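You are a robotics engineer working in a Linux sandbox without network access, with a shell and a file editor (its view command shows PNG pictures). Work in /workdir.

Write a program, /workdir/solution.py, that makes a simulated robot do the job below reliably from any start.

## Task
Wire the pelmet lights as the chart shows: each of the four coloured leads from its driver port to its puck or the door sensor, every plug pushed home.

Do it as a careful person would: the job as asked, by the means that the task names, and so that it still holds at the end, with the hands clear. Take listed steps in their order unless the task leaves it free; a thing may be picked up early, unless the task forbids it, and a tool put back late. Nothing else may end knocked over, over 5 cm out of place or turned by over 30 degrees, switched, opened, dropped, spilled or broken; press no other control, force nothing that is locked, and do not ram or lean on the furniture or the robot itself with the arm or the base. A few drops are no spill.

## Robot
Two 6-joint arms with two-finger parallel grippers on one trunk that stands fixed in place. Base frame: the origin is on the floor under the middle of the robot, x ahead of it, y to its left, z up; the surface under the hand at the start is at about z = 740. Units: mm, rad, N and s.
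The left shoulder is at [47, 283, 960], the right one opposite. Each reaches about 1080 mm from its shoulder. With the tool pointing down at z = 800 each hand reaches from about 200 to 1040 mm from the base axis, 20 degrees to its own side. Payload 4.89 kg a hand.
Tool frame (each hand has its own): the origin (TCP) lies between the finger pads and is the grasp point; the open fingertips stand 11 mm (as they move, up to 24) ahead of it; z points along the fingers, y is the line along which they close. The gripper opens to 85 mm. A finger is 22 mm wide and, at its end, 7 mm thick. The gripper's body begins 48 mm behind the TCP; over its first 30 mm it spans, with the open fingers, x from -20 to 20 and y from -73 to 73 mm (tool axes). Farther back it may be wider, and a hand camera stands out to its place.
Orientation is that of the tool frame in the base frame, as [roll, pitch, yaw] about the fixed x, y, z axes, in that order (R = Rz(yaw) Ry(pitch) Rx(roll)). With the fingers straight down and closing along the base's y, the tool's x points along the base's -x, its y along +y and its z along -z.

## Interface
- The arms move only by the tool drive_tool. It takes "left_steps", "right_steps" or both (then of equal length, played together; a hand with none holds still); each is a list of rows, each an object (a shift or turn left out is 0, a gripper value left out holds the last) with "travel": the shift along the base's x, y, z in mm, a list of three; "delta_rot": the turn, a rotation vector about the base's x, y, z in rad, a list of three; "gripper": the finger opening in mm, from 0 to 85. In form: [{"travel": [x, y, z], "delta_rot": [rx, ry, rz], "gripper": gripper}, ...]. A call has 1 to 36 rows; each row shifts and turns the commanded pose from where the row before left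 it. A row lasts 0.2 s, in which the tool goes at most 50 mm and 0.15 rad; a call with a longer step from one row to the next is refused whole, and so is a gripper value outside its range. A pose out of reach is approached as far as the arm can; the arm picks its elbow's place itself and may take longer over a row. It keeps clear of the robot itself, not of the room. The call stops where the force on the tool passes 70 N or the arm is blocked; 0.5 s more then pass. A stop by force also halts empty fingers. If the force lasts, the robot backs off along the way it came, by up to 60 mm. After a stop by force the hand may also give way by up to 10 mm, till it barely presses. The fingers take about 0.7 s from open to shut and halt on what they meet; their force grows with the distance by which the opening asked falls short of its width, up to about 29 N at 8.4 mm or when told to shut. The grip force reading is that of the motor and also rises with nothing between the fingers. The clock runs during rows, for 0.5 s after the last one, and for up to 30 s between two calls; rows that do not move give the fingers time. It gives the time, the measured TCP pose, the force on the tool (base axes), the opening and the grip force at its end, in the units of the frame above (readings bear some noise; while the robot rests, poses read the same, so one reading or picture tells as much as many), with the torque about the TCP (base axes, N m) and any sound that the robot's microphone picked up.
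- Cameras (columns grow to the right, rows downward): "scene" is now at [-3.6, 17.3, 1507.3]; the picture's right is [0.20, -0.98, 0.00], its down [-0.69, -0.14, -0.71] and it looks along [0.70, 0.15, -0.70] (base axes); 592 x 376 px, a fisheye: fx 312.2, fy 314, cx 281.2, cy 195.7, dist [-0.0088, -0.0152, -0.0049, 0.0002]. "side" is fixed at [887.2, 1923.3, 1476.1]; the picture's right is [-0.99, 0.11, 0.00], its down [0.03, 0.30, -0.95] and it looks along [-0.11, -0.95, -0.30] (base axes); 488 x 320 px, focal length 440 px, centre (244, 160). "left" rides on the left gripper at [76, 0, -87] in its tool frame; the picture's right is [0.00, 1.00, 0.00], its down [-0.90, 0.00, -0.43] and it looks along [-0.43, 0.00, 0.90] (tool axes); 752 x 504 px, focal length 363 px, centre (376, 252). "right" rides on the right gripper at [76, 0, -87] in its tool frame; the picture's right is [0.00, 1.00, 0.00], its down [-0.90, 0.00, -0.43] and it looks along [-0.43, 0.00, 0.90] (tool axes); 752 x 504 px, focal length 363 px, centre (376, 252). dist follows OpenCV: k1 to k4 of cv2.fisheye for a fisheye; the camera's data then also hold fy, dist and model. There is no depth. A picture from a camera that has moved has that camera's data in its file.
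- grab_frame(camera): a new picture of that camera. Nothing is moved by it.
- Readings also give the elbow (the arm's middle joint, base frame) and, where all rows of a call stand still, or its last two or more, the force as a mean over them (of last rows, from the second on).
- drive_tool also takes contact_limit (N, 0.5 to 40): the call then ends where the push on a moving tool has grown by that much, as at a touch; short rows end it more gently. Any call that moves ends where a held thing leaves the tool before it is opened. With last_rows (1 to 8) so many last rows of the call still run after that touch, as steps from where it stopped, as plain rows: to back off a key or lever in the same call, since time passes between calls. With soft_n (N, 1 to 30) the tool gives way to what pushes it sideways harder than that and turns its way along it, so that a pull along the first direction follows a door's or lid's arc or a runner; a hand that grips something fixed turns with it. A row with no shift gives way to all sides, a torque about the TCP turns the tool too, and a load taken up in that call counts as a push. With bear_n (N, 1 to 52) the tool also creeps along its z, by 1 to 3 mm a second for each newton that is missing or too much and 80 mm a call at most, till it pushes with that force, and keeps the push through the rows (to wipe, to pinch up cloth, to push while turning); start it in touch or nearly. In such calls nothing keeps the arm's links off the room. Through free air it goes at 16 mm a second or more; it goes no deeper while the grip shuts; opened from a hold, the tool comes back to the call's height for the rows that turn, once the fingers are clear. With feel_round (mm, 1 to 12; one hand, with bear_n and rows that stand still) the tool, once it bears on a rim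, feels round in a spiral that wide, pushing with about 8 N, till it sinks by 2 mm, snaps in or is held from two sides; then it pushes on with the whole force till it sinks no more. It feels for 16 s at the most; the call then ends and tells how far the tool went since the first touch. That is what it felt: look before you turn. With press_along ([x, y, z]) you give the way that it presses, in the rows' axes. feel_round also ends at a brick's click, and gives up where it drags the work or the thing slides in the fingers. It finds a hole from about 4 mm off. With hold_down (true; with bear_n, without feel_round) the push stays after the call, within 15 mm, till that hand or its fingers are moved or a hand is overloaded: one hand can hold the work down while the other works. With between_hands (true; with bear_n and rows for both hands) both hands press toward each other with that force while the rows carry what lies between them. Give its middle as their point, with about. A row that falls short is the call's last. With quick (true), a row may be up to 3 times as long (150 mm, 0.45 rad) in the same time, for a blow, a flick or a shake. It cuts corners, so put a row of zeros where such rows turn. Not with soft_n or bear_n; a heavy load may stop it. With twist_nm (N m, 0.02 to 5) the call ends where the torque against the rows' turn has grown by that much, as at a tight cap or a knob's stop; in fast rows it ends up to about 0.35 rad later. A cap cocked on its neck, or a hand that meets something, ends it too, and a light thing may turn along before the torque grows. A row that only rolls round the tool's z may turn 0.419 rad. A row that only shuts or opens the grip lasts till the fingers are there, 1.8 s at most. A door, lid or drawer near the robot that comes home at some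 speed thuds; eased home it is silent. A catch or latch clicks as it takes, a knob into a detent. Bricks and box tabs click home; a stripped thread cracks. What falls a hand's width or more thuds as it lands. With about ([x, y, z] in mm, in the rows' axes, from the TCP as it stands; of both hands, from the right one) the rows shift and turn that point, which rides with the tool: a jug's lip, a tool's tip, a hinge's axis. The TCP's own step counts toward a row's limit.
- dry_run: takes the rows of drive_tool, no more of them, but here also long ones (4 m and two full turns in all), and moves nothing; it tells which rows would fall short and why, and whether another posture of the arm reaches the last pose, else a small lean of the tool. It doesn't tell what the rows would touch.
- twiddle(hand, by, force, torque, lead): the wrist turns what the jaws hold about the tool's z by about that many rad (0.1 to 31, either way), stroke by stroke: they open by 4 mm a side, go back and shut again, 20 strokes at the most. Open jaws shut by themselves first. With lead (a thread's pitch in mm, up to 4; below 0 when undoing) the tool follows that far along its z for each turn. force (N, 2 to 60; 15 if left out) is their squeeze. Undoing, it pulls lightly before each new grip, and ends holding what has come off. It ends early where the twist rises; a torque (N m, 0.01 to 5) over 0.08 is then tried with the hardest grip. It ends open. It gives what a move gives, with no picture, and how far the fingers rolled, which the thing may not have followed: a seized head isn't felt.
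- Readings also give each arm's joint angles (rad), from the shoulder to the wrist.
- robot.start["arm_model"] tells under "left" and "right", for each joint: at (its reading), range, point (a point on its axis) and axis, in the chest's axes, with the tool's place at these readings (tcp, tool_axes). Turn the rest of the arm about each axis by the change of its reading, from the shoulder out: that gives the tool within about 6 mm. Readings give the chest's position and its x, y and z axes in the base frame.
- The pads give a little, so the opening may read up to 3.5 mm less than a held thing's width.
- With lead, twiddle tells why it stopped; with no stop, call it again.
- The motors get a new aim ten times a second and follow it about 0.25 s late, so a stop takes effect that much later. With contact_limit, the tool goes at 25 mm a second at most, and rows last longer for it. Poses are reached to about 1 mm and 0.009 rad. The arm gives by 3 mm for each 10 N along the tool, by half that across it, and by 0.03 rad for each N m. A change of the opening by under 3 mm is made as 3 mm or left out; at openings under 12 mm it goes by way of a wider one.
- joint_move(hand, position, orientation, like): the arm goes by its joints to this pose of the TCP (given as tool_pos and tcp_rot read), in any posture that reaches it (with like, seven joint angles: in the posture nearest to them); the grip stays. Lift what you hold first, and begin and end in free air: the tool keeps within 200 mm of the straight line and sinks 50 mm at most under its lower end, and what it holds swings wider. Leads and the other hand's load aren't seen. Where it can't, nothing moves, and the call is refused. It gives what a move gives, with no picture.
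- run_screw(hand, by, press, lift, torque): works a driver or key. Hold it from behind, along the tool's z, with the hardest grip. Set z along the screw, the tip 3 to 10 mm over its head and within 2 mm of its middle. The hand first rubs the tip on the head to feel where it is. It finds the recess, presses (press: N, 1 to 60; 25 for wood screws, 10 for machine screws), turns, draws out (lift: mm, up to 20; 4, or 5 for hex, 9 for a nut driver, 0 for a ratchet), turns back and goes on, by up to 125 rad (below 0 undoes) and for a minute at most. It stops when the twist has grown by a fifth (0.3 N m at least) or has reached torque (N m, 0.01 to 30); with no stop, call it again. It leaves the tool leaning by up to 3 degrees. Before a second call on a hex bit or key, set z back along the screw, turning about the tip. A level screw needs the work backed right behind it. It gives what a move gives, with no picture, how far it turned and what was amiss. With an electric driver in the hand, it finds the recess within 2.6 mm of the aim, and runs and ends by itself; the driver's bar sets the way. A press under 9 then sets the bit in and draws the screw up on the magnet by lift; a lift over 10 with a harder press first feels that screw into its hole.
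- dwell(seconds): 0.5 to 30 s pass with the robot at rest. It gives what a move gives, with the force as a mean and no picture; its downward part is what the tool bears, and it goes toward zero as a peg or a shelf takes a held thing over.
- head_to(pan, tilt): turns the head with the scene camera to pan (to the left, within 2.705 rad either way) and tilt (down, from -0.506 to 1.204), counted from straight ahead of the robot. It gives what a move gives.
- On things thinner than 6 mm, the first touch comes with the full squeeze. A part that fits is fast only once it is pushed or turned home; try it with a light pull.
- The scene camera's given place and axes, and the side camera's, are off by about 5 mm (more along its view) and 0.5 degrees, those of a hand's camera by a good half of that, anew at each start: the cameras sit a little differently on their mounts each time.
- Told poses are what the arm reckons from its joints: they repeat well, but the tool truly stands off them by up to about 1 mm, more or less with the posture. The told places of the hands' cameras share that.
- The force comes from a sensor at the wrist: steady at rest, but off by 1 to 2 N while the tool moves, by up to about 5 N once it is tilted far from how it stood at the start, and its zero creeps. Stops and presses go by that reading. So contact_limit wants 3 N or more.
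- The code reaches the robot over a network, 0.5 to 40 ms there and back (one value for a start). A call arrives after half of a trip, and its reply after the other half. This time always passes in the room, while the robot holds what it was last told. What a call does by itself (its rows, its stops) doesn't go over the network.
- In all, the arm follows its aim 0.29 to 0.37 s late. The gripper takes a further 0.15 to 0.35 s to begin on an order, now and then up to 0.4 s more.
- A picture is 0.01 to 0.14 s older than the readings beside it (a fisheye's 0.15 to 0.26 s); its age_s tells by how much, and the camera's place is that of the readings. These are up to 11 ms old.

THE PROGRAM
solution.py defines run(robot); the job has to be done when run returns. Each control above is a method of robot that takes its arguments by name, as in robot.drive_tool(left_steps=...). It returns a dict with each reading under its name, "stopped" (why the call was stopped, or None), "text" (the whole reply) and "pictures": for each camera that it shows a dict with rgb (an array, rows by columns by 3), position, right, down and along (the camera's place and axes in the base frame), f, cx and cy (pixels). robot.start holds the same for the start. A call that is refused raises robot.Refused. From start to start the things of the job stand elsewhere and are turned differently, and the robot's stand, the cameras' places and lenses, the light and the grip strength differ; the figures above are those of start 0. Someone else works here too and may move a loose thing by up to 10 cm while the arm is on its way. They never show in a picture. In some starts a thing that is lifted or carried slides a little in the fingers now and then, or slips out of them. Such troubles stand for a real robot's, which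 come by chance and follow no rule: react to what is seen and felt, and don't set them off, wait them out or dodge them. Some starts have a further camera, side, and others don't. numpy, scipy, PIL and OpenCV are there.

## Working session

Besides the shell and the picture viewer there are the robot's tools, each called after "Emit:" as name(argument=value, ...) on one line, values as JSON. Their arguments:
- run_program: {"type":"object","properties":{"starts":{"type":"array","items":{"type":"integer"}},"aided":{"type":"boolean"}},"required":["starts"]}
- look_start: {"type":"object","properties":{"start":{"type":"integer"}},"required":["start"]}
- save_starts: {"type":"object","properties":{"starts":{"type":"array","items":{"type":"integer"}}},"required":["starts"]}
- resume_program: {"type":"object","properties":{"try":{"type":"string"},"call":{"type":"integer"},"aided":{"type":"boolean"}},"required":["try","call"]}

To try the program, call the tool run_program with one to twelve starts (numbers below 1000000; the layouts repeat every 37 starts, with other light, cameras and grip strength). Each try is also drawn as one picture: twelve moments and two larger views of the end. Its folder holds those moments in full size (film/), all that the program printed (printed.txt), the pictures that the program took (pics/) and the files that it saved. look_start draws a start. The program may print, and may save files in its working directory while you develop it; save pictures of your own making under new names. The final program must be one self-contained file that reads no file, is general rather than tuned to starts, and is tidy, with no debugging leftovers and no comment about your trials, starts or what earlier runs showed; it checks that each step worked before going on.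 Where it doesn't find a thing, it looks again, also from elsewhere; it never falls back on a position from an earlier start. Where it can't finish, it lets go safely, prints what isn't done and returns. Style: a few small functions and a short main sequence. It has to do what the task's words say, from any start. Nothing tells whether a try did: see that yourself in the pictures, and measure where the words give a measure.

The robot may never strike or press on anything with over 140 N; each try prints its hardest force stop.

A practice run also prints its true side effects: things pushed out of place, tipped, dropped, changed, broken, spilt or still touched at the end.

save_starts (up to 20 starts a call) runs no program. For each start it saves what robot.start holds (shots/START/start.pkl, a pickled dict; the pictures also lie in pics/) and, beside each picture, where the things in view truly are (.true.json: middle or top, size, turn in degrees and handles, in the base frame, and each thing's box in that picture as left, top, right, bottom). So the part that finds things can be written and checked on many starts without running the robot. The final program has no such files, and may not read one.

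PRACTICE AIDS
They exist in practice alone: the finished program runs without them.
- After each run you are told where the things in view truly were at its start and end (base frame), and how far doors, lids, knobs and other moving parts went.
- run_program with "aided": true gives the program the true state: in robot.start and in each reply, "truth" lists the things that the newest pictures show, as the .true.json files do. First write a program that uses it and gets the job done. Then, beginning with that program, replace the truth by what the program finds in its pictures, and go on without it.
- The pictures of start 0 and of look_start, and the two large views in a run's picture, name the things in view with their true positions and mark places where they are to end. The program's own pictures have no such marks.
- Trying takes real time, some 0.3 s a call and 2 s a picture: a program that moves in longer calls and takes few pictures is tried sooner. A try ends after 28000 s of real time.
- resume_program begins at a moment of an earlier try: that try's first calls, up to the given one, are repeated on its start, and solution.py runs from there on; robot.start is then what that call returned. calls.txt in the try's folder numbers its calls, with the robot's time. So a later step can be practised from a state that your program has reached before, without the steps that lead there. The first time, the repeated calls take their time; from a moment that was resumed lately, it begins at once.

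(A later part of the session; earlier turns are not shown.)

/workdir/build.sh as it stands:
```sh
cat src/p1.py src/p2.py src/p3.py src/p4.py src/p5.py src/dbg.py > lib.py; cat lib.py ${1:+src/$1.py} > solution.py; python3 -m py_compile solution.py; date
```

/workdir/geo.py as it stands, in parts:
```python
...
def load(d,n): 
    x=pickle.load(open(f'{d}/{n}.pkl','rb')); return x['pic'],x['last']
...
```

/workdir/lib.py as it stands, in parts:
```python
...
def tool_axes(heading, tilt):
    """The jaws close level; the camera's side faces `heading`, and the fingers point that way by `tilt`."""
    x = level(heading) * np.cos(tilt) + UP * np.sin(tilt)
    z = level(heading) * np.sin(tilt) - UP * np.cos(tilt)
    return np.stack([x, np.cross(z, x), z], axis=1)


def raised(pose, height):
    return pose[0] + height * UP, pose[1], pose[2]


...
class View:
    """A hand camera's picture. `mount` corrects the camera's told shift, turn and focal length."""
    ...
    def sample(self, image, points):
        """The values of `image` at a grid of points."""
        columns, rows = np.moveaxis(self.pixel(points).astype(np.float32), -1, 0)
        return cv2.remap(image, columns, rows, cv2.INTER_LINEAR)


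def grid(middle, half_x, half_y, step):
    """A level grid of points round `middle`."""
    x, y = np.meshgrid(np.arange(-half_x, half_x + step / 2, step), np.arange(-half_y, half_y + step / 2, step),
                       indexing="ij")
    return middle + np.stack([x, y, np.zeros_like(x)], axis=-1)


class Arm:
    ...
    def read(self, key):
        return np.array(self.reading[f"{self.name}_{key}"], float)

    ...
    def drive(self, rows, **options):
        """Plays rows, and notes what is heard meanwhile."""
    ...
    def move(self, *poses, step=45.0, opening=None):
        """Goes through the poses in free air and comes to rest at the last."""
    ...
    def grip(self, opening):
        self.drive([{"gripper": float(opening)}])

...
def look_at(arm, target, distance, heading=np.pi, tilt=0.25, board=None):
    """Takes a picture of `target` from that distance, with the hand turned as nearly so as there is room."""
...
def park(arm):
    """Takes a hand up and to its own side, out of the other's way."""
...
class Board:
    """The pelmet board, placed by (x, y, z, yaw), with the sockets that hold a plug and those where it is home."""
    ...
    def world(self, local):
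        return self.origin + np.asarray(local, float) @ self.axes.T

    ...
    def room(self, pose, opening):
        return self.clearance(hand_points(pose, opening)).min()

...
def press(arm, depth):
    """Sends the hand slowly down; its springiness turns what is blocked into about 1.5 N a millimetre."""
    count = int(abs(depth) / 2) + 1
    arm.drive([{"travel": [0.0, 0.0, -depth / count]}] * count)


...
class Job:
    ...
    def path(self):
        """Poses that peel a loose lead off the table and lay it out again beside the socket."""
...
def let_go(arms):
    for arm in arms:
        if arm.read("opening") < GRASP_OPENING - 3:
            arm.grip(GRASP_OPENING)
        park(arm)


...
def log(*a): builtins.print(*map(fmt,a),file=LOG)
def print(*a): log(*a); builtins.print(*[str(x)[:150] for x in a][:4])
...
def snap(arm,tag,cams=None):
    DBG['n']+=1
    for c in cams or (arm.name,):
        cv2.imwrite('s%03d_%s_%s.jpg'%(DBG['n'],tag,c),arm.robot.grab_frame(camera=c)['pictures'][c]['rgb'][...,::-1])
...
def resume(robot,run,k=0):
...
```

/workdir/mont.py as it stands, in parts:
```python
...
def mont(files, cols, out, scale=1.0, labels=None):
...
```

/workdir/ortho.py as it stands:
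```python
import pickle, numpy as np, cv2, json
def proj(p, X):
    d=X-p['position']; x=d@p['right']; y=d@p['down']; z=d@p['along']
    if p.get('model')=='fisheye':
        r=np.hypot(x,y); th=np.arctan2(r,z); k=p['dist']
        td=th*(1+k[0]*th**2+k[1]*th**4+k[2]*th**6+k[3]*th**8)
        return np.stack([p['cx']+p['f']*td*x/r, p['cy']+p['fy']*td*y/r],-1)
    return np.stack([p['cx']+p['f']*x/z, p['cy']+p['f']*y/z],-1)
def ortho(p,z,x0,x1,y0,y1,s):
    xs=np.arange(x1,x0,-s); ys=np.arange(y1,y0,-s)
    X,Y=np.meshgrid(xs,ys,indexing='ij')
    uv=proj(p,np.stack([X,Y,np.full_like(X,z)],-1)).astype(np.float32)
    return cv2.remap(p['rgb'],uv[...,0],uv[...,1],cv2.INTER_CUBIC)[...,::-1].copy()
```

View /workdir/runs/031_start254/film.png

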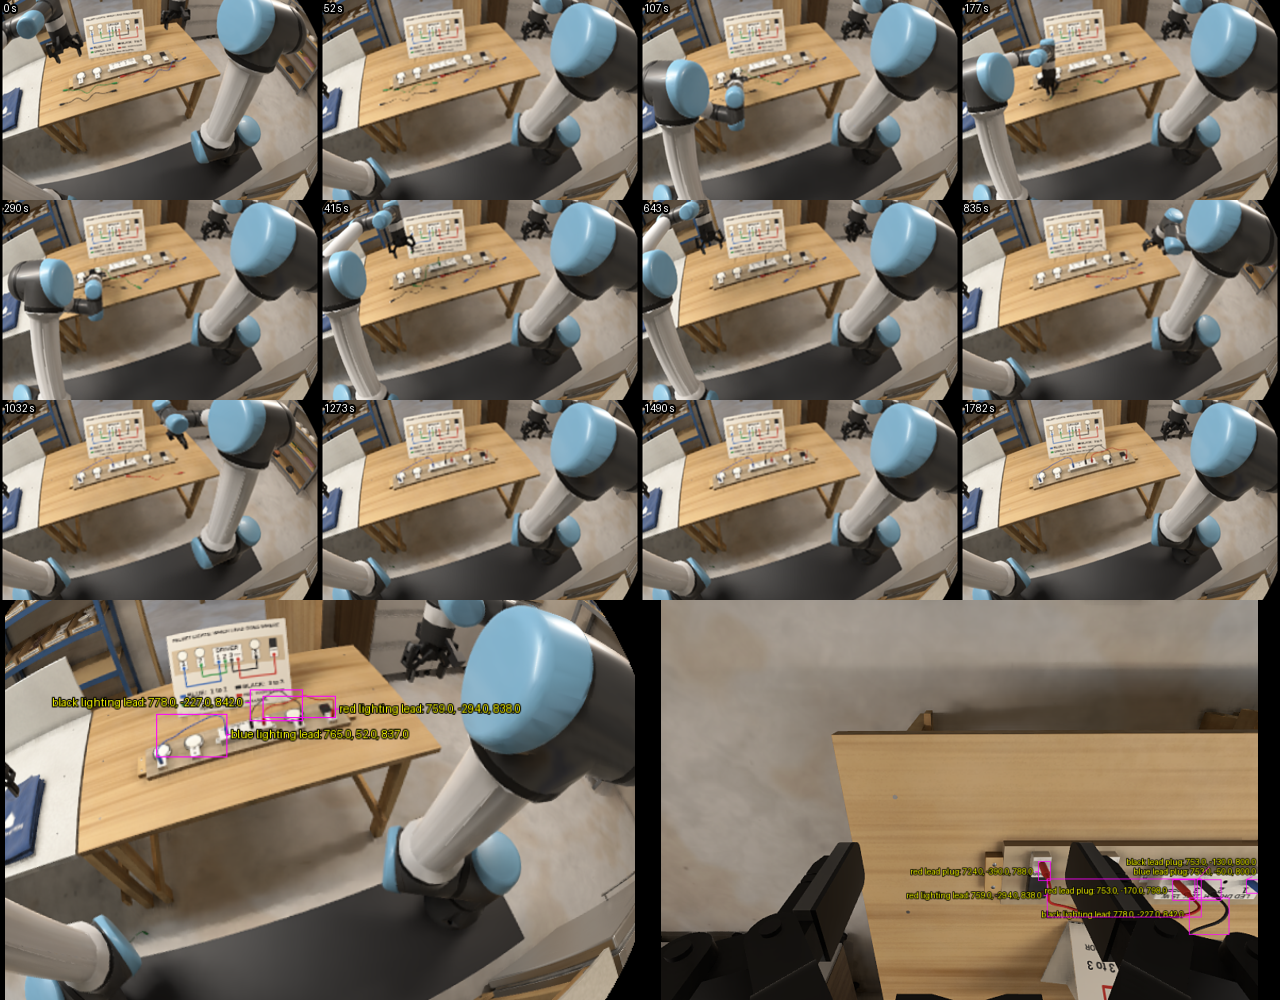

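```bash
cd /workdir; ls runs/031_start254 | head -60 | tr '\n' ' '; ls runs/031_start254/film; grep -n "" runs/031_start254/calls.txt | awk -F: '$1>=55 && $1<=75' | cut -c1-200; echo; awk 'NR>=215 && NR<=250' runs/031_start254/calls.txt | cut -c1-160; python3 - <<'E'
import pickle
s=pickle.load(open('shots/0/start.pkl','rb'))
import pprint; pprint.pprint(s['arm_model']['left'])
E
cat geo.py | head -50
```

```text
calls.txt film film.png k001_survey.pkl k002_survey.pkl k003_close.pkl k005_survey.pkl k006_survey.pkl k007_close.pkl k009_survey.pkl k010_survey.pkl k011_close.pkl k013_survey.pkl k014_survey.pkl k015_close.pkl k017_seat.pkl k018_survey.pkl k019_survey.pkl k020_close.pkl k022_survey.pkl k023_survey.pkl k024_survey.pkl k025_survey.pkl k026_survey.pkl k027_survey.pkl k028_close.pkl k030_seat.pkl k031_seat.pkl k032_survey.pkl k033_survey.pkl k034_close.pkl k036_seat.pkl k037_survey.pkl k038_survey.pkl k039_survey.pkl k040_survey.pkl k041_survey.pkl k042_survey.pkl k043_close.pkl k045_survey.pkl k046_survey.pkl k047_survey.pkl k048_survey.pkl k049_survey.pkl k050_survey.pkl k051_close.pkl k053_survey.pkl k054_survey.pkl k055_survey.pkl k056_survey.pkl k057_survey.pkl k058_survey.pkl k059_close.pkl k061_seat.pkl k062_survey.pkl k063_survey.pkl k064_close.pkl k066_seat.pkl k067_seat.pkl k068_survey.pkl 00_0s.png
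01_52s.png
02_107s.png
03_177s.png
04_290s.png
05_415s.png
06_643s.png
07_835s.png
08_1032s.png
09_1273s.png
10_1490s.png
11_1782s.png
55:55 91.0 s drive_tool
56:56 91.0 s grab_frame
57:57 92.6 s drive_tool
58:58 100.5 s drive_tool
59:59 106.8 s drive_tool
60:60 109.3 s drive_tool
61:61 110.5 s drive_tool
62:62 111.6 s drive_tool
63:63 112.7 s drive_tool
64:64 113.8 s drive_tool
65:65 114.9 s drive_tool
66:66 116.6 s drive_tool
67:67 117.7 s drive_tool
68:68 119.6 s drive_tool
69:69 120.9 s drive_tool
70:70 121.8 s drive_tool
71:71 122.9 s drive_tool
72:72 124.2 s drive_tool
73:73 126.5 s drive_tool
74:74 131.0 s drive_tool
75:75 132.7 s drive_tool

215 415.4 s grab_frame
216 417.5 s drive_tool
217 419.4 s drive_tool
218 420.6 s drive_tool
219 420.6 s grab_frame
220 422.0 s drive_tool
221 423.5 s drive_tool
222 426.9 s drive_tool
223 428.6 s drive_tool
224 431.6 s drive_tool
225 433.5 s drive_tool
226 434.9 s drive_tool
227 436.2 s drive_tool
228 439.5 s drive_tool
229 442.5 s drive_tool
230 442.5 s grab_frame
231 444.2 s drive_tool
232 444.2 s grab_frame
233 447.2 s drive_tool
234 451.1 s drive_tool
235 451.1 s grab_frame
236 452.8 s drive_tool
237 452.8 s grab_frame
238 454.9 s drive_tool
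239 463.3 s drive_tool
240 463.3 s grab_frame
241 465.8 s drive_tool
242 465.8 s grab_frame
243 468.9 s drive_tool
244 472.7 s drive_tool
245 472.7 s grab_frame
246 474.4 s drive_tool
247 474.4 s grab_frame
248 477.0 s drive_tool
249 482.0 s drive_tool
250 482.0 s grab_frame
{'at': [0.09774, 0.2618, 0.0, 1.54427, 1.80607, 1.5708, 0.09739],
 'axis': [[0.0, 0.0, -1.0],
          [0.0977, 0.9952, 0.0],
          [0.0, 0.0, 0.0],
          [0.0977, 0.9952, 0.0],
          [-0.0977, -0.9952, 0.0],
          [0.9952, -0.0977, 0.0],
          [0.0, 0.0001, 1.0]],
 'point': [[60.0, 420.0, 0.0],
           [46.5, 282.7, 0.0],
           [46.5, 282.7, 0.0],
           [168.8, 402.3, 410.5],
           [548.1, 365.1, 319.1],
           [535.7, 238.7, 319.1],
           [635.3, 228.9, 219.1]],
 'range': [[-2.96706, 2.96706],
           [-1.65806, 1.95477],
           [0.0, 0.0],
           [0.03491, 2.86234],
           [-1.15192, 4.76475],
           [-2.96706, 2.96706],
           [-3.05433, 3.05433]],
 'slides': [False, False, False, False, False, False, False],
 'tcp': [635.3, 228.9, 77.1],
 'tool_axes': [[-1.0, 0.0004, 0.0],
               [0.0004, 1.0, -0.0001],
               [0.0, -0.0001, -1.0]]}
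import pickle, numpy as np, cv2
from ortho import proj
from scipy.spatial.transform import Rotation as Rot
def load(d,n): 
    x=pickle.load(open(f'{d}/{n}.pkl','rb')); return x['pic'],x['last']
def ray(p,uv):
    d=p['along']+p['right']*(uv[0]-p['cx'])/p['f']+p['down']*(uv[1]-p['cy'])/p['f']; return d/np.linalg.norm(d)
def onz(p,uv,z): d=ray(p,uv); return p['position']+d*(z-p['position'][2])/d[2]
def tri(obs):
    A=np.zeros((3,3));b=np.zeros(3)
    for p,uv in obs:
        d=ray(p,uv); M=np.eye(3)-np.outer(d,d); A+=M; b+=M@p['position']
    X=np.linalg.solve(A,b); return X,[np.round(proj(p,X)-uv,1) for p,uv in obs]
def blob(p,uv,r=12):
    g=p['rgb'].astype(float).mean(-1); u,v=int(uv[0]),int(uv[1]); w=g[v-r:v+r+1,u-r:u+r+1]
    hi=np.percentile(w,75); lo=w.min(); m=(w<(hi+lo)/2).astype(np.uint8)
    n,l,st,c=cv2.connectedComponentsWithStats(m); k=1+np.argmin(np.linalg.norm(c[1:]-r,axis=1))
    return c[k]+[u-r,v-r], st[k,4]
```

```bash
cd /workdir; cat mont.py; python3 - <<'E'
import cv2,numpy as np
from mont import mont
d='runs/031_start254/'
ims=[cv2.imread(d+f) for f in ('film/02_107s.png','film/04_290s.png','s020_close_0.jpg','s020_close_2.jpg','s021_down_left.jpg','s019_survey_0.jpg')]
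ims=[cv2.resize(i,(752,504)) for i in ims]
mont(ims,2,'viz/a.png',1.0,['107','290','close0','close2','down','survey'])
from scipy.spatial.transform import Rotation as R
import pickle
s=pickle.load(open('shots/0/start.pkl','rb')); m=s['arm_model']['left']
def fk(q):
    P=np.array(m['point']+[m['tcp']],float); A=np.array(m['axis'],float)
    for i in range(7):
        if i==2: continue
        r=R.from_rotvec(A[i]*(q[i]-m['at'][i])); P[i+1:]=P[i]+r.apply(P[i+1:]-P[i]); A[i+1:]=r.apply(A[i+1:]) if i<6 else A[i+1:]
    return P+[0,0,960]
print(fk([0.5,1.0,0,1.8,4.0,2.0,0.2]).round())
E
ls runs/031_start254/pics | head
```

```text
import sys, cv2, numpy as np
def mont(files, cols, out, scale=1.0, labels=None):
    ims=[]
    for i,f in enumerate(files):
        im=cv2.imread(f) if isinstance(f,str) else f.copy()
        if scale!=1: im=cv2.resize(im,None,fx=scale,fy=scale,interpolation=cv2.INTER_AREA if scale<1 else cv2.INTER_CUBIC)
        if labels: cv2.putText(im,str(labels[i]),(5,18),0,0.6,(0,255,255),2)
        ims.append(im)
    h=max(i.shape[0] for i in ims); w=max(i.shape[1] for i in ims)
    rows=(len(ims)+cols-1)//cols
    M=np.zeros((rows*h,cols*w,3),np.uint8)
    for k,im in enumerate(ims):
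        r,c=divmod(k,cols); M[r*h:r*h+im.shape[0],c*w:c*w+im.shape[1]]=im
    cv2.imwrite(out,M)
[[  60.  420.  960.]
 [  -6.  299.  960.]
 [  -6.  299.  960.]
 [ 370.  242. 1190.]
 [ 486.  179.  820.]
 [ 425.   68.  820.]
 [ 551.   46.  881.]
 [ 685.   41.  834.]]
000_left.json
000_left.png
000_right.json
000_right.png
000_scene.json
000_scene.png
000_side.json
000_side.png
001_left.json
001_left.png
```

View /workdir/viz/a.png

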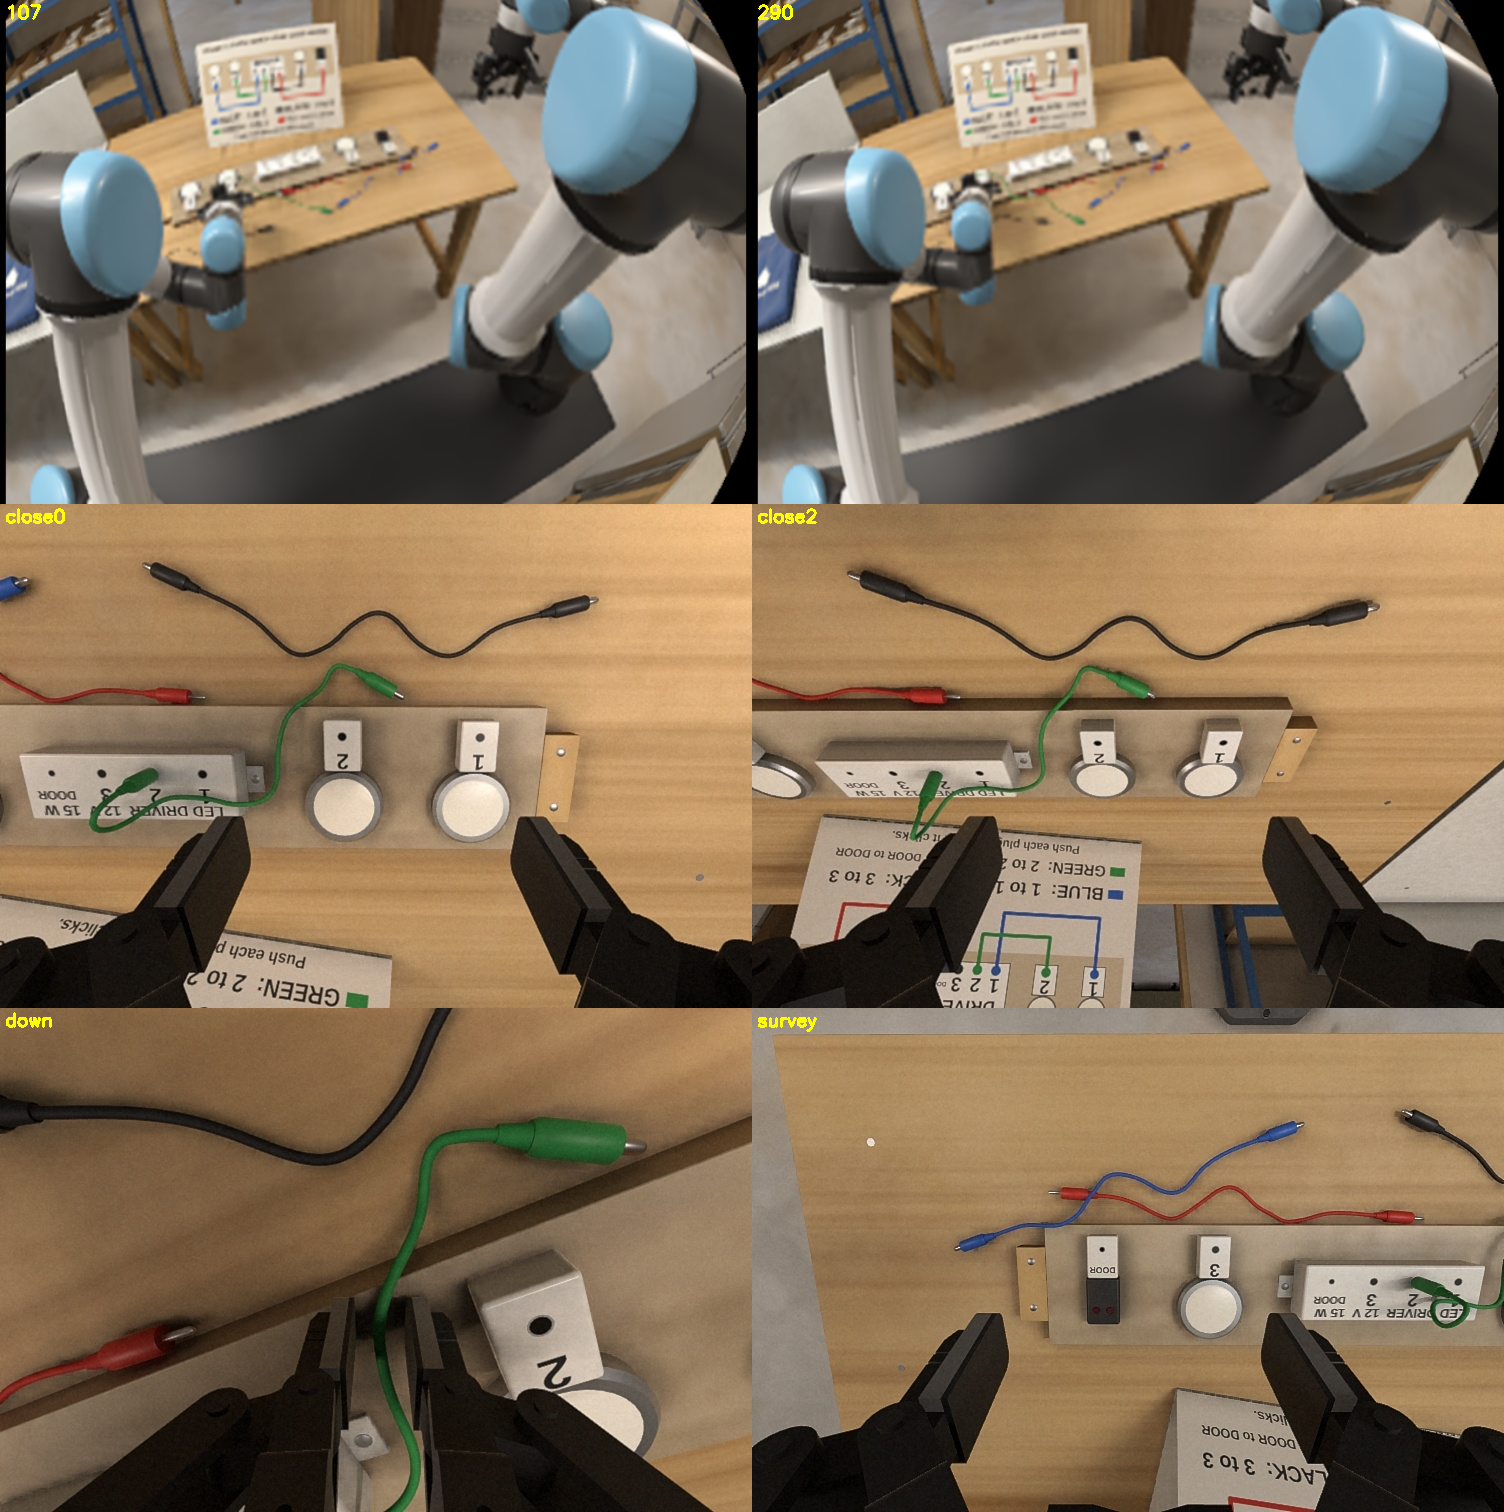

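```bash
cd /workdir; cat > t11.py <<'E'
import pickle,glob,numpy as np,re
from scipy.spatial.transform import Rotation as R
from scipy.optimize import least_squares
from lib import *
s=pickle.load(open('shots/0/start.pkl','rb'))
def fk(name,q):
    m=s['arm_model'][name]
    P=np.array(m['point']+[m['tcp']],float); A=np.array(m['axis']+list(np.array(m['tool_axes'])),float)
    for i in range(7):
        if i==2: continue
        r=R.from_rotvec(A[i]*(q[i]-m['at'][i])); P[i+1:]=P[i]+r.apply(P[i+1:]-P[i]); A[i+1:]=r.apply(A[i+1:])
    return P+[0,0,960],A
def ik(name,pose):
    T=tool_axes(*pose[1:]); sd=1 if name=='left' else -1
    def e(q):
        P,A=fk(name,np.insert(q,2,0)); return np.r_[P[-1]-pose[0],300*(A[7:].T-T).ravel()]
    q0=np.delete(s['arm_model'][name]['at'],2)+[0,0.6,0.2,1.8*sd*np.sign(s['arm_model'][name]['at'][4])*sd,0,0]
    r=least_squares(e,q0); return np.insert(r.x,2,0),r.cost
if __name__=='__main__':
    np.set_printoptions(precision=2)
    print(s['arm_model']['right']['at'])
    for tilt,z in ((-1.047,806.2),(-1.107,804.6),(-1.167,804)):
        pose=(np.array([699.6,60,z]),np.pi,tilt); q,c=ik('left',pose); P,A=fk('left',q); print(q,c,P[4],P[5],P[6])
E
python3 t11.py; python3 - <<'E'
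import json
print(json.load(open('/workdir/shots/32/pics/000_scene.true.json')) if __import__('os').path.exists('/workdir/shots/32/pics/000_scene.true.json') else 'no')
E
```

```text
[-0.17 0.20 0.00 1.54 1.74 1.57 -0.17]
[-0.16633, 0.20316, 0.0, 1.5399, 1.74446, 1.57289, -0.1693]
[0.46 0.95 0.   1.81 3.76 1.96 0.24] 0.00 [497.33 197.87 843.07] [441.43  83.83 843.08] [576.64  59.99 877.22]
[0.46 0.95 0.   1.81 3.76 1.96 0.24] 6.502499413874647e-10 [497.33 197.87 843.07] [441.43  83.83 843.08]
[0.46 0.99 0.   1.8  3.85 1.98 0.22] 0.00 [496.   195.45 825.48] [439.46  81.73 825.49] [572.6   59.99 868.12]
[0.46 0.99 0.   1.8  3.85 1.98 0.22] 6.502499414583837e-10 [496.   195.45 825.48] [439.46  81.73 825.49]
[0.47 1.03 0.   1.78 3.94 2.   0.2 ] 0.00 [495.61 192.86 808.8 ] [438.49  79.42 808.81] [569.02  59.99 859.79]
[0.47 1.03 0.   1.78 3.94 2.   0.2 ] 6.502499443434867e-10 [495.61 192.86 808.8 ] [438.49  79.42 808.81]
{'time_s': 0.0, 'things': [{'name': 'blue lighting lead', 'centre': [670.0, -371.0, 748.0], 'corners': [[715.0, -508.0, 746.0], [618.0, -234.0, 746.0], [618.0, -234.0, 746.0], [715.0, -508.0, 746.0]], 'top_z': 763.0, 'box': [321, 192, 386, 219]}, {'name': 'blue lead plug', 'centre': [611.0, -214.0, 746.0], 'size': [12.0, 12.0, 46.0], 'yaw': 20.0, 'tilt': 90, 'foot_top_z': [740.0, 753.0]}, {'name': 'blue lead plug', 'centre': [722.0, -528.0, 746.0], 'size': [12.0, 12.0, 46.0], 'yaw': -160.0, 'tilt': 90, 'foot_top_z': [740.0, 753.0]}, {'name': 'green lighting lead', 'centre': [680.0, 131.0, 743.0], 'corners': [[721.0, 270.0, 746.0], [721.0, 270.0, 746.0], [661.0, -13.0, 746.0], [661.0, -13.0, 746.0]], 'top_z': 746.0, 'box': [168, 209, 249, 225]}, {'name': 'green lead plug', 'centre': [657.0, -34.0, 746.0], 'size': [12.0, 12.0, 46.0], 'yaw': 168.0, 'tilt': 90,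 'foot_top_z': [740.0, 752.0]}, {'name': 'green lead plug', 'centre': [725.0, 291.0, 746.0], 'size': [12.0, 12.0, 46.0], 'yaw': -12.0, 'tilt': 90, 'foot_top_z': [740.0, 753.0]}, {'name': 'black lighting lead', 'centre': [616.0, 150.0, 743.0], 'corners': [[620.0, 295.0, 746.0], [620.0, 295.0, 746.0], [603.0, 5.0, 746.0], [603.0, 5.0, 746.0]], 'top_z': 746.0, 'box': [158, 226, 245, 240]}, {'name': 'black lead plug', 'centre': [602.0, -16.0, 746.0], 'size': [12.0, 12.0, 46.0], 'yaw': 177.0, 'tilt': 90, 'foot_top_z': [740.0, 752.0]}, {'name': 'black lead plug', 'centre': [622.0, 316.0, 746.0], 'size': [12.0, 12.0, 46.0], 'yaw': -3.0, 'tilt': 90, 'foot_top_z': [740.0, 752.0]}, {'name': 'red lighting lead', 'centre': [686.0, -255.0, 743.0], 'corners': [[673.0, -398.0, 746.0], [693.0, -109.0, 746.0], [693.0, -109.0, 746.0], [673.0, -398.0, 746.0]], 'top_z': 746.0, 'box': [280, 200, 362, 210]}, {'name': 'red lead plug', 'centre': [695.0, -86.0, 746.0], 'size': [12.0, 12.0, 51.0], 'yaw': -4.0, 'tilt': 90, 'foot_top_z': [740.0, 752.0]}, {'name': 'red lead plug', 'centre': [671.0, -422.0, 746.0], 'size': [12.0, 12.0, 51.0], 'yaw': 175.0, 'tilt': 90, 'foot_top_z': [740.0, 752.0]}]}
```

```bash
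cd /workdir; cat t9.py | head -30; python3 - <<'E'
import pickle,glob,numpy as np,cv2
from lib import *
from mont import mont
ims=[]
for run in ('031_start254','031_start214','031_start196','030_start186'):
    row=[]
    for k,sd in (('k001',1),('k002',-1)):
        d=pickle.load(open(glob.glob('runs/%s/%s*'%(run,k))[0],'rb')); b=Board(d['board'])
        v=View(d['pics'][0],d['mounts'][0 if sd>0 else 1])
        G=grid(b.world((-120,330*sd,0)),200,330,1.0); im=v.sample(v.rgb,G)[::-1,::-1,::-1].copy()
        for u in range(-300,0,50): cv2.line(im,(0,80-u),(25,80-u),(0,255,255),1); cv2.putText(im,str(u),(28,84-u),0,0.4,(0,255,255),1)
        row.append(im)
    print(run,b.origin,b.yaw); ims.append(np.hstack(row))
mont(ims,1,'viz/a.png',0.8)
E
```

```text
from lib import *
import glob,re
def load(run,n=0):
    fs=sorted(glob.glob(run+'/k*_survey.pkl'))[2*n:2*n+2]; pairs=[]
    for f in fs:
        d=pickle.load(open(f,'rb')); i=int(d['arm']=='right'); b=Board(d['board']); b.filled=set(d['filled'])
        pairs.append([View(p,d['mounts'][i],d['woods'][i]) for p in d['pics']])
    l=[l for l in open(run+'/log.txt') if re.match(r'T\d',l)][n]
    plugs=[Plug(c,b.world((float(u),float(v),float(z))),level(np.radians(float(a))),1) for c,u,v,z,a in re.findall(r'(\w+)\((-?[\d.]+),(-?[\d.]+),([\d.-]+) az(\d+)',l)]
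    return b,pairs,plugs
def firsts():
    seen={}
    for r in sorted(glob.glob('runs/02[2-58]_*')): seen.setdefault(int(r.split('start')[1])%37,[]).append(r)
    return dict(sorted(seen.items()))
def lmap(pairs,b,c,k=0):
    loc=grid(np.array([-80.,0,3]),130,620,1.0); area=b.world(loc)
    return np.max([p[k].sample(p[k].tints[c]*p[k].free,area)*(s*loc[...,1]>-15) for p,s in zip(pairs,(1,-1))],axis=0)
if __name__=='__main__':
  for lay,rs in firsts().items():
    out=[]
    for r in rs[:2]:
        b,pairs,plugs=load(r); M={c:lmap(pairs,b,c) for c in WIRING}; own={}; s=''
        for c in WIRING:
            ps=[b.local(p.middle) for p in plugs if p.colour==c]; fl=''
            for th in (0.3,0.45):
                _,parts=cv2.connectedComponents((M[c]>th).astype(np.uint8)); e=[parts[int(p[0]+210),min(max(int(p[1]+620),0),1240)] for p in ps]
                fl+='W' if len(e)==2 and e[0]==e[1]>0 else '-'
            own[c]=np.isin(parts,[x for x in e if x]); s+=' %s%d%s'%(c[:3],len(ps),fl)
        t=[a[:3]+'x'+c[:3] for a,c in itertools.combinations(WIRING,2) if (cv2.dilate(own[a].astype(np.uint8),np.ones((9,9)))&own[c]).any()]
        out.append(s+' '+','.join(t))
031_start254 [ 723.6 -110.4  739.9] -0.00
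031_start254 [ 723.6 -110.4  739.9] -0.0011377563712540012
031_start214 [723.4 -60.5 739.2] -0.00
031_start214 [723.4 -60.5 739.2] -0.002060847904302254
031_start196 [874.2 -60.7 739.8] -0.00
031_start196 [874.2 -60.7 739.8] -0.001968633297709103
030_start186 [724.  -60.8 739.6] -0.00
030_start186 [724.  -60.8 739.6] -0.003386138396502231
```

View /workdir/viz/a.png

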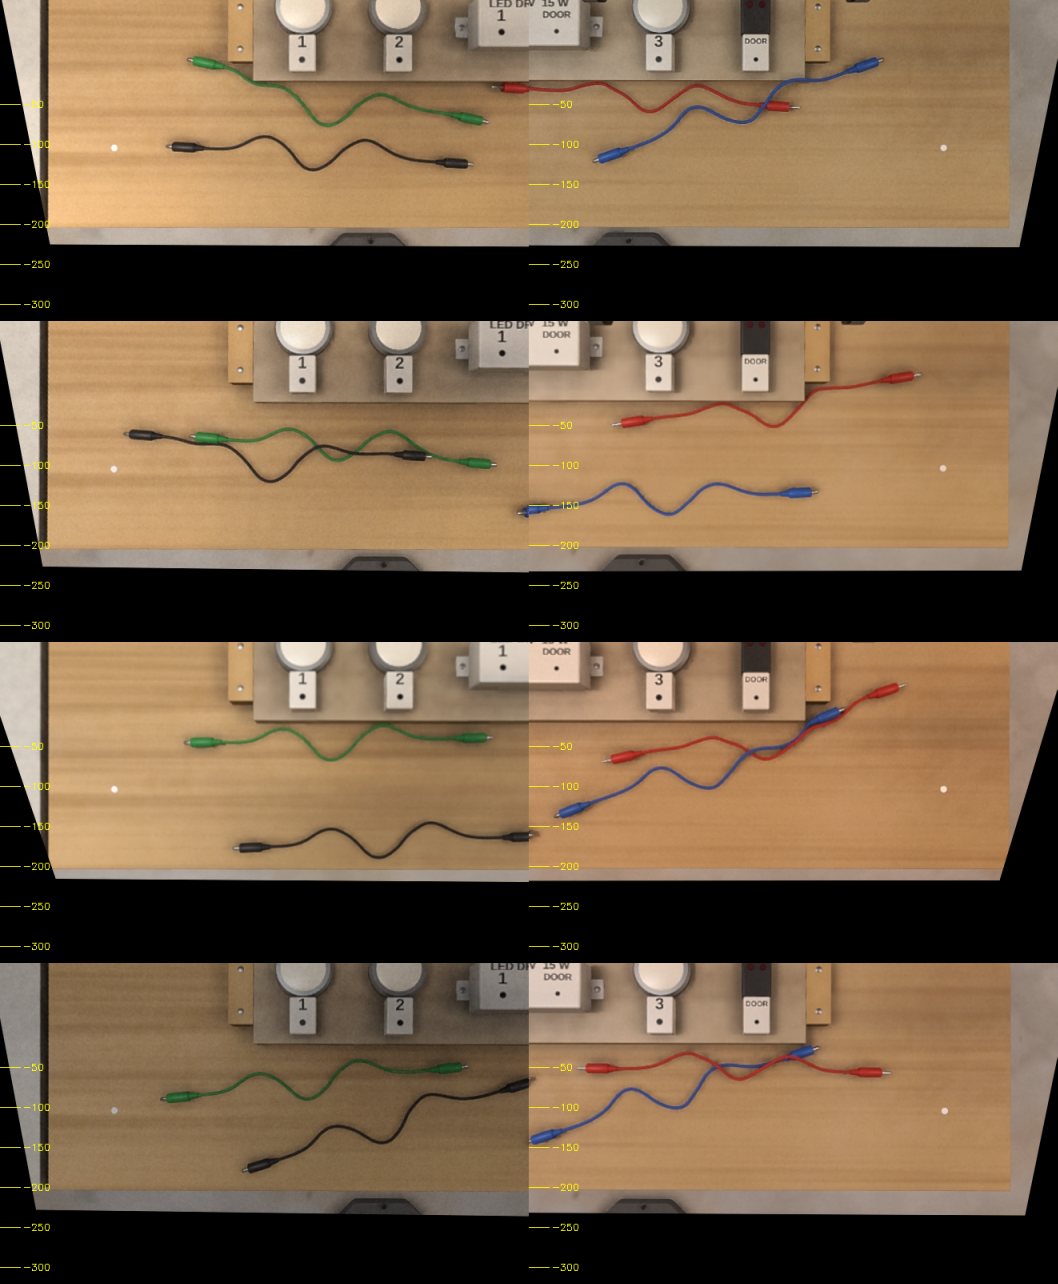

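```bash
cd /workdir; cat > t12.py <<'E'
import glob,collections,re
C=collections.Counter()
for f in glob.glob('runs/02[3458]_*/log.txt')+glob.glob('runs/03*/log.txt'):
    L=[l.strip() for l in open(f)]; mode=None
    for l in L:
        if l.startswith('JOB'): sock='port' if 'port' in l else 'puck' if 'puck' in l else 'sensor'
        if l.startswith('peck'): mode='barrel'; seq=[]; done=False
        elif l.startswith('collar'): mode='collar'; seq=[]; done=False
        elif l.startswith(('bear','rock')) and mode and not done:
            w=l.split()
            if w[0]=='bear' and w[1]=='0':
                C[(mode,sock,'none')]+=1; done=True; continue
            if w[0]=='bear':
                if not seq or seq[-1]!='b'+w[1]: seq.append('b'+w[1])
            else: seq.append('r')
            if 'snap' in l: C[(mode,sock,''.join(seq))]+=1; done=True
for k in sorted(C): print(k,C[k])
E
python3 t12.py; cat > src/exp9.py <<'E'


def run(robot):
    arms,board=resume(robot,'031_start254')
    let_go(arms)
    arm=arms[0]
    for x,y in ((640,60),(680,60),(700,-20),(640,250),(680,250)):
        pose=(np.array([x,y,880.]),np.pi,-1.45)
        arm.move(raised(pose,60)); arm.move(pose)
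        try:
            for k in range(25):
                press(arm,3)
                if board.room(arm.pose,85)<6: break
            why='free'
        except Trouble as t: why=str(t)[20:90]
        q=arm.read('joint angles')
        builtins.print(x,y,arm.position,round(arm.pose[2],3),list(map(float,q)),why)
        for k in range(4):
            try: arm.move(raised(arm.pose,40)); break
            except Trouble as t: builtins.print('  up',str(t)[:80])
    park(arm)
E
sh build.sh exp9
```

```text
('barrel', 'port', 'b18') 136
('barrel', 'port', 'b18r') 10
('barrel', 'port', 'b18rrr') 22
('barrel', 'port', 'b18rrrr') 3
('barrel', 'port', 'b18rrrrr') 6
('barrel', 'port', 'none') 70
('barrel', 'puck', 'b18') 90
('barrel', 'puck', 'b18r') 6
('barrel', 'puck', 'b18rr') 3
('barrel', 'puck', 'b18rrr') 12
('barrel', 'puck', 'b18rrrr') 2
('barrel', 'puck', 'b18rrrrr') 5
('barrel', 'puck', 'none') 69
('barrel', 'sensor', 'b18') 23
('barrel', 'sensor', 'b18r') 3
('barrel', 'sensor', 'b18rr') 1
('barrel', 'sensor', 'b18rrr') 5
('barrel', 'sensor', 'b18rrrr') 2
('barrel', 'sensor', 'b18rrrrr') 1
('barrel', 'sensor', 'none') 24
('collar', 'port', 'b24') 57
('collar', 'port', 'b24r') 4
('collar', 'port', 'b24rr') 5
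('collar', 'port', 'b24rrr') 1
('collar', 'port', 'b24rrrrrb34r') 1
('collar', 'port', 'b24rrrrrb34rrr') 1
('collar', 'port', 'b24rrrrrb34rrrrrb46rr') 1
('collar', 'port', 'none') 1
('collar', 'puck', 'b24') 62
('collar', 'puck', 'b24r') 4
('collar', 'puck', 'b24rr') 2
('collar', 'puck', 'b24rrr') 1
('collar', 'puck', 'none') 19
('collar', 'sensor', 'b24') 20
('collar', 'sensor', 'b24rr') 2
('collar', 'sensor', 'b24rrrrrb34r') 1
('collar', 'sensor', 'b24rrrrrb34rr') 1
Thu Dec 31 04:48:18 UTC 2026
```

Emit:
run_program(starts=[254], aided=true)

```text
start 254: the program ran to its end; ended at 125 s after 103 calls; force stops 0; side effects: none; picture: runs/032_start254/film.png
truly, at the start (base frame, mm): blue lighting lead middle [670.0, -371.0, 748.0]; blue lead plug middle [611.0, -214.0, 746.0], turned 20.0 degrees; blue lead plug middle [722.0, -528.0, 746.0], turned -160.0 degrees; green lighting lead middle [680.0, 131.0, 743.0]; green lead plug middle [657.0, -34.0, 746.0], turned 168.0 degrees; green lead plug middle [725.0, 291.0, 746.0], turned -12.0 degrees; black lighting lead middle [616.0, 150.0, 743.0]; black lead plug middle [602.0, -16.0, 746.0], turned 177.0 degrees; black lead plug middle [622.0, 316.0, 746.0], turned -3.0 degrees; red lighting lead middle [686.0, -255.0, 743.0]; red lead plug middle [695.0, -86.0, 746.0], turned -4.0 degrees; red lead plug middle [671.0, -422.0, 746.0], turned 175.0 degrees
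truly, at the end (base frame, mm): blue lighting lead middle [670.0, -371.0, 748.0]; blue lead plug middle [611.0, -214.0, 746.0], turned 20.0 degrees; blue lead plug middle [722.0, -528.0, 746.0], turned -160.0 degrees; green lighting lead middle [680.0, 131.0, 743.0]; green lead plug middle [657.0, -34.0, 746.0], turned 168.0 degrees; green lead plug middle [725.0, 291.0, 746.0], turned -12.0 degrees; black lighting lead middle [616.0, 150.0, 743.0]; black lead plug middle [602.0, -16.0, 746.0], turned 177.0 degrees; black lead plug middle [622.0, 316.0, 746.0], turned -3.0 degrees; red lighting lead middle [686.0, -255.0, 743.0]; red lead plug middle [695.0, -86.0, 746.0], turned -4.0 degrees; red lead plug middle [671.0, -422.0, 746.0], turned 175.0 degrees
640 60 [645.1  60.3 815.6] -1.384 [0.534, 1.117, 0.0, 1.822, 4.292, 2.098, 0.112] free
MOVE FAILED left from [645.1  60.3 815.6   3.1  -1.4]
  up the left hand did not get where it was sent
680 60 [673.8  60.  883.3] -1.461 [0.504, 1.021, 0.0, 1.794, 4.26, 2.07, 0.065] ft hand): the arm was blocked (forearm on something outside); the comm
700 -20 [700.4 -20.9 891.1] -1.457 [0.606, 1.077, 0.0, 1.553, 4.063, 2.169, 0.084] ft hand): the arm was blocked (forearm on something outside); the comm
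640 250 [644.9 250.1 815.3] -1.384 [0.103, 1.101, 0.0, 2.129, 4.613, 1.676, 0.021] free
680 250 [685.8 250.3 815.7] -1.388 [0.093, 1.098, 0.0, 2.03, 4.515, 1.665, 0.017] free
MOVE FAILED left from [685.8 250.3 815.7   3.1  -1.4]
  up the left hand did not get where it was sent
```

```bash
cd /workdir; python3 - <<'E'
from t11 import *
np.set_printoptions(precision=1)
for q,w in (([0.534, 1.117, 0.0, 1.822, 4.292, 2.098, 0.112],'free?'),([0.504, 1.021, 0.0, 1.794, 4.26, 2.07, 0.065],'blocked'),([0.606, 1.077, 0.0, 1.553, 4.063, 2.169, 0.084],'blocked'),([0.103, 1.101, 0.0, 2.129, 4.613, 1.676, 0.021],'free'),([0.093, 1.098, 0.0, 2.03, 4.515, 1.665, 0.017],'free')):
    P,A=fk('left',q); print(w,P[3],P[4],P[5],P[-1],'edge dist',np.hypot(max(520-P[4][0],0),max(P[4][2]-740,0)).round())
E
grep -h "MOVE FAILED" runs/032_start254/log.txt | cut -c1-400
```

```text
free? [ 385.2  219.5 1146.3] [453.1 179.4 762.4] [388.4  70.1 762.4] [644.8  59.9 814.9] edge dist 71.00
free? [ 385.2  219.5 1146.3] [453.1 179.4 762.4] [388.4  70.1 762.4]
blocked [ 373.9  238.9 1182. ] [484.  178.2 810.8] [422.6  67.  810.8] [674.2  60.5 883.5] edge dist 79.00
blocked [ 373.9  238.9 1182. ] [484.  178.2 810.8] [422.6  67.  810.8]
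blocked [ 363.6  201.1 1161.4] [521.3  91.8 819.6] [448.9 -12.6 819.7] [700.6 -21.3 891.3] edge dist 80.00
blocked [ 363.6  201.1 1161.4] [521.3  91.8 819.6] [448.9 -12.6 819.7]
free [ 436.2  374.  1152.4] [401.8 377.6 762. ] [388.7 251.3 762. ] [645.1 250.3 815.4] edge dist 120.00
free [ 436.2  374.  1152.4] [401.8 377.6 762. ] [388.7 251.3 762. ]
free [ 436.1  377.9 1153.5] [441.3 377.4 761.6] [429.5 251.  761.6] [685.7 249.9 816. ] edge dist 82.00
free [ 436.1  377.9 1153.5] [441.3 377.4 761.6] [429.5 251.  761.6]
MOVE FAILED left from [645.1  60.3 815.6   3.1  -1.4] via [[645.1  60.3 855.6   3.1  -1.4]] [True] at [639.6  59.7 844.4   3.1  -1.5] [0.5 1.1 0.  1.8 4.4 2.1 0.1] [2.7 2.5 2. ] None []
MOVE FAILED left from [685.8 250.3 815.7   3.1  -1.4] via [[685.8 250.3 855.7   3.1  -1.4]] [True] at [680.6 250.  844.6   3.1  -1.5] [0.1 1.1 0.  2.1 4.6 1.7 0. ] [2.8 2.6 2.4] None []
```

```bash
cd /workdir; cat > src/exp9.py <<'E'


def run(robot):
    arms,board=resume(robot,'031_start254')
    arm=arms[0]
    builtins.print(arm.position,arm.read('opening'),arm.read('ft_force'))
    snap(arm,'a',('left','scene'))
    other=arms[1]
    def side(tag):
        v=look_at(other,arm.position+[0,-40,20],300,np.pi-1.3,-0.85); cv2.imwrite('side_%s.jpg'%tag,v.rgb[...,::-1])
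    side('a')
    if arm.read('opening')<15: arm.grip(22)
    snap(arm,'b',('left',)); side('b')
    for k in range(4):
        try: arm.move(raised(arm.pose,22),step=15)
        except Trouble as t: builtins.print(t); break
        builtins.print(arm.position,arm.read('opening'),arm.read('ft_force'))
        snap(arm,'c%d'%k,('left',)); side('c%d'%k)
E
sh build.sh exp9; sed -n 205,228p runs/031_start254/calls.txt
```

```text
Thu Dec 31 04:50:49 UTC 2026
205 393.8 s drive_tool
206 393.8 s grab_frame
207 395.5 s drive_tool
208 395.5 s grab_frame
209 397.6 s drive_tool
210 410.6 s drive_tool
211 410.6 s grab_frame
212 412.9 s drive_tool
213 412.9 s grab_frame
214 415.4 s drive_tool
215 415.4 s grab_frame
216 417.5 s drive_tool
217 419.4 s drive_tool
218 420.6 s drive_tool
219 420.6 s grab_frame
220 422.0 s drive_tool
221 423.5 s drive_tool
222 426.9 s drive_tool
223 428.6 s drive_tool
224 431.6 s drive_tool
225 433.5 s drive_tool
226 434.9 s drive_tool
227 436.2 s drive_tool
228 439.5 s drive_tool
```

Emit:
resume_program(try="runs/031_start254", call=223, aided=true)

```text
start 254: the program crashed; ended at 432 s after 3 calls; force stops 0; side effects: loom green flex is still touched; picture: runs/033_start254/film.png
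truly, at the start (base frame, mm): blue lighting lead middle [670.0, -371.0, 748.0]; blue lead plug middle [611.0, -214.0, 746.0], turned 20.0 degrees; blue lead plug middle [722.0, -528.0, 746.0], turned -160.0 degrees; green lighting lead middle [680.0, 131.0, 743.0]; green lead plug middle [657.0, -34.0, 746.0], turned 168.0 degrees; green lead plug middle [725.0, 291.0, 746.0], turned -12.0 degrees; black lighting lead middle [616.0, 150.0, 743.0]; black lead plug middle [602.0, -16.0, 746.0], turned 177.0 degrees; black lead plug middle [622.0, 316.0, 746.0], turned -3.0 degrees; red lighting lead middle [686.0, -255.0, 743.0]; red lead plug middle [695.0, -86.0, 746.0], turned -4.0 degrees; red lead plug middle [671.0, -422.0, 746.0], turned 175.0 degrees
truly, at the end (base frame, mm): blue lighting lead middle [670.0, -371.0, 748.0]; blue lead plug middle [611.0, -214.0, 746.0], turned 19.0 degrees; blue lead plug middle [722.0, -528.0, 746.0], turned -160.0 degrees; green lighting lead middle [706.0, 43.0, 787.0]; green lead plug middle [753.0, -87.0, 801.0], turned -169.0 degrees; green lead plug middle [623.0, 79.0, 746.0], turned 52.0 degrees; black lighting lead middle [629.0, 81.0, 743.0]; black lead plug middle [601.0, -79.0, 746.0], turned 162.0 degrees; black lead plug middle [622.0, 244.0, 746.0], turned 7.0 degrees; red lighting lead middle [686.0, -255.0, 743.0]; red lead plug middle [695.0, -86.0, 746.0], turned -4.0 degrees; red lead plug middle [671.0, -422.0, 746.0], turned 175.0 degrees; lighting chart middle [1024.0, -119.0, 873.0], turned -100.0 degrees
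[681.3 113.  787.7] 2.7 [  6.3 -26.4   6.7]
MOVE FAILED right from [ 500.3 -520.6 1069.7    3.1    0. ]
Traceback (most recent call last):
  File "solution.py", line 1050, in run
    side('a')
    ~~~~^^^^^
  File "solution.py", line 1049, in side
    v=look_at(other,arm.position+[0,-40,20],300,np.pi-1.3,-0.85); cv2.imwrite('side_%s.jpg'%tag,v.rgb[...,::-1])
  File "solution.py", line 215, in look_at
    arm.move(pose, opening=85)
    ~~~~~~~~^^^^^^^^^^^^^^^^^^
  File "solution.py", line 1027, in _dmove
    try: return _move(self,*poses,**k)
                ~~~~~^^^^^^^^^^^^^^^^^
  File "solution.py", line 199, in move
    raise Trouble(f"the {self.name} hand did not get where it was sent")
<run_path>.Trouble: the right hand did not get where it was sent
```

```bash
cd /workdir; cat > src/exp9.py <<'E'


def run(robot):
    arms,board=resume(robot,'031_start254')
    arm=arms[0]
    builtins.print(arm.position,arm.read('opening'),arm.read('ft_force'))
    snap(arm,'a',('left',))
    if arm.read('opening')<15: arm.grip(22)
    snap(arm,'b',('left',))
    builtins.print(arm.position,arm.read('opening'),arm.read('ft_force'))
    for k in range(4):
        arm.drive([{'travel':[0,0,12.]}]*2+[{}])
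        builtins.print(arm.position,arm.read('opening'),arm.read('ft_force'))
        snap(arm,'c%d'%k,('left',))
    arm.grip(85); snap(arm,'d',('left',))
    builtins.print(arm.position,arm.read('opening'),arm.read('ft_force'))
    arm.drive([{'travel':[0,-12.,0]}]*3+[{}]); snap(arm,'e',('left',))
    builtins.print(arm.position,arm.read('opening'),arm.read('ft_force'))
E
sh build.sh exp9
```

```text
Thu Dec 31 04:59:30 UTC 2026
```

Emit:
resume_program(try="runs/031_start254", call=223, aided=true)

```text
start 254: the program ran to its end; ended at 442 s after 15 calls; force stops 0; side effects: loom green flex is still touched; picture: runs/034_start254/film.png
truly, at the start (base frame, mm): blue lighting lead middle [670.0, -371.0, 748.0]; blue lead plug middle [611.0, -214.0, 746.0], turned 20.0 degrees; blue lead plug middle [722.0, -528.0, 746.0], turned -160.0 degrees; green lighting lead middle [680.0, 131.0, 743.0]; green lead plug middle [657.0, -34.0, 746.0], turned 168.0 degrees; green lead plug middle [725.0, 291.0, 746.0], turned -12.0 degrees; black lighting lead middle [616.0, 150.0, 743.0]; black lead plug middle [602.0, -16.0, 746.0], turned 177.0 degrees; black lead plug middle [622.0, 316.0, 746.0], turned -3.0 degrees; red lighting lead middle [686.0, -255.0, 743.0]; red lead plug middle [695.0, -86.0, 746.0], turned -4.0 degrees; red lead plug middle [671.0, -422.0, 746.0], turned 175.0 degrees
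truly, at the end (base frame, mm): blue lighting lead middle [670.0, -371.0, 748.0]; blue lead plug middle [611.0, -214.0, 746.0], turned 19.0 degrees; blue lead plug middle [722.0, -528.0, 746.0], turned -160.0 degrees; green lighting lead middle [741.0, 24.0, 838.0]; green lead plug middle [753.0, -89.0, 801.0], turned -168.0 degrees; green lead plug middle [698.0, 68.0, 774.0], turned 173.0 degrees; black lighting lead middle [629.0, 81.0, 743.0]; black lead plug middle [601.0, -79.0, 746.0], turned 162.0 degrees; black lead plug middle [622.0, 244.0, 746.0], turned 7.0 degrees; red lighting lead middle [686.0, -255.0, 743.0]; red lead plug middle [695.0, -86.0, 746.0], turned -4.0 degrees; red lead plug middle [671.0, -422.0, 746.0], turned 175.0 degrees; lighting chart middle [1024.0, -119.0, 873.0], turned -100.0 degrees
[681.3 113.  787.7] 2.7 [  6.3 -26.4   6.7]
[682.9 106.7 791.7] 21.9 [ 0.6 -1.   0.4]
[679.5 117.1 808.5] 22.8 [  3.3 -14.6   2.2]
[679.2 117.8 831.3] 22.8 [  1.7 -12.4   0.6]
[679.  117.8 854.1] 22.8 [  2.7 -14.4  -1.4]
[678.7 116.2 876.8] 23.1 [  4.  -17.4  -3.9]
[678.8 111.8 874.8] 85.2 [-0.2  0.3 -0.3]
[678.7  86.6 878.2] 85.2 [ 0.3  0.2 -0.1]
```

```bash
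cd /workdir; python3 - <<'E'
import glob
from mont import mont
fs=sorted(glob.glob('runs/034_start254/s0*.jpg')); mont(fs,3,'viz/a.png',0.7,[f.split('/')[-1] for f in fs])
E
```

```text
(no output)
```

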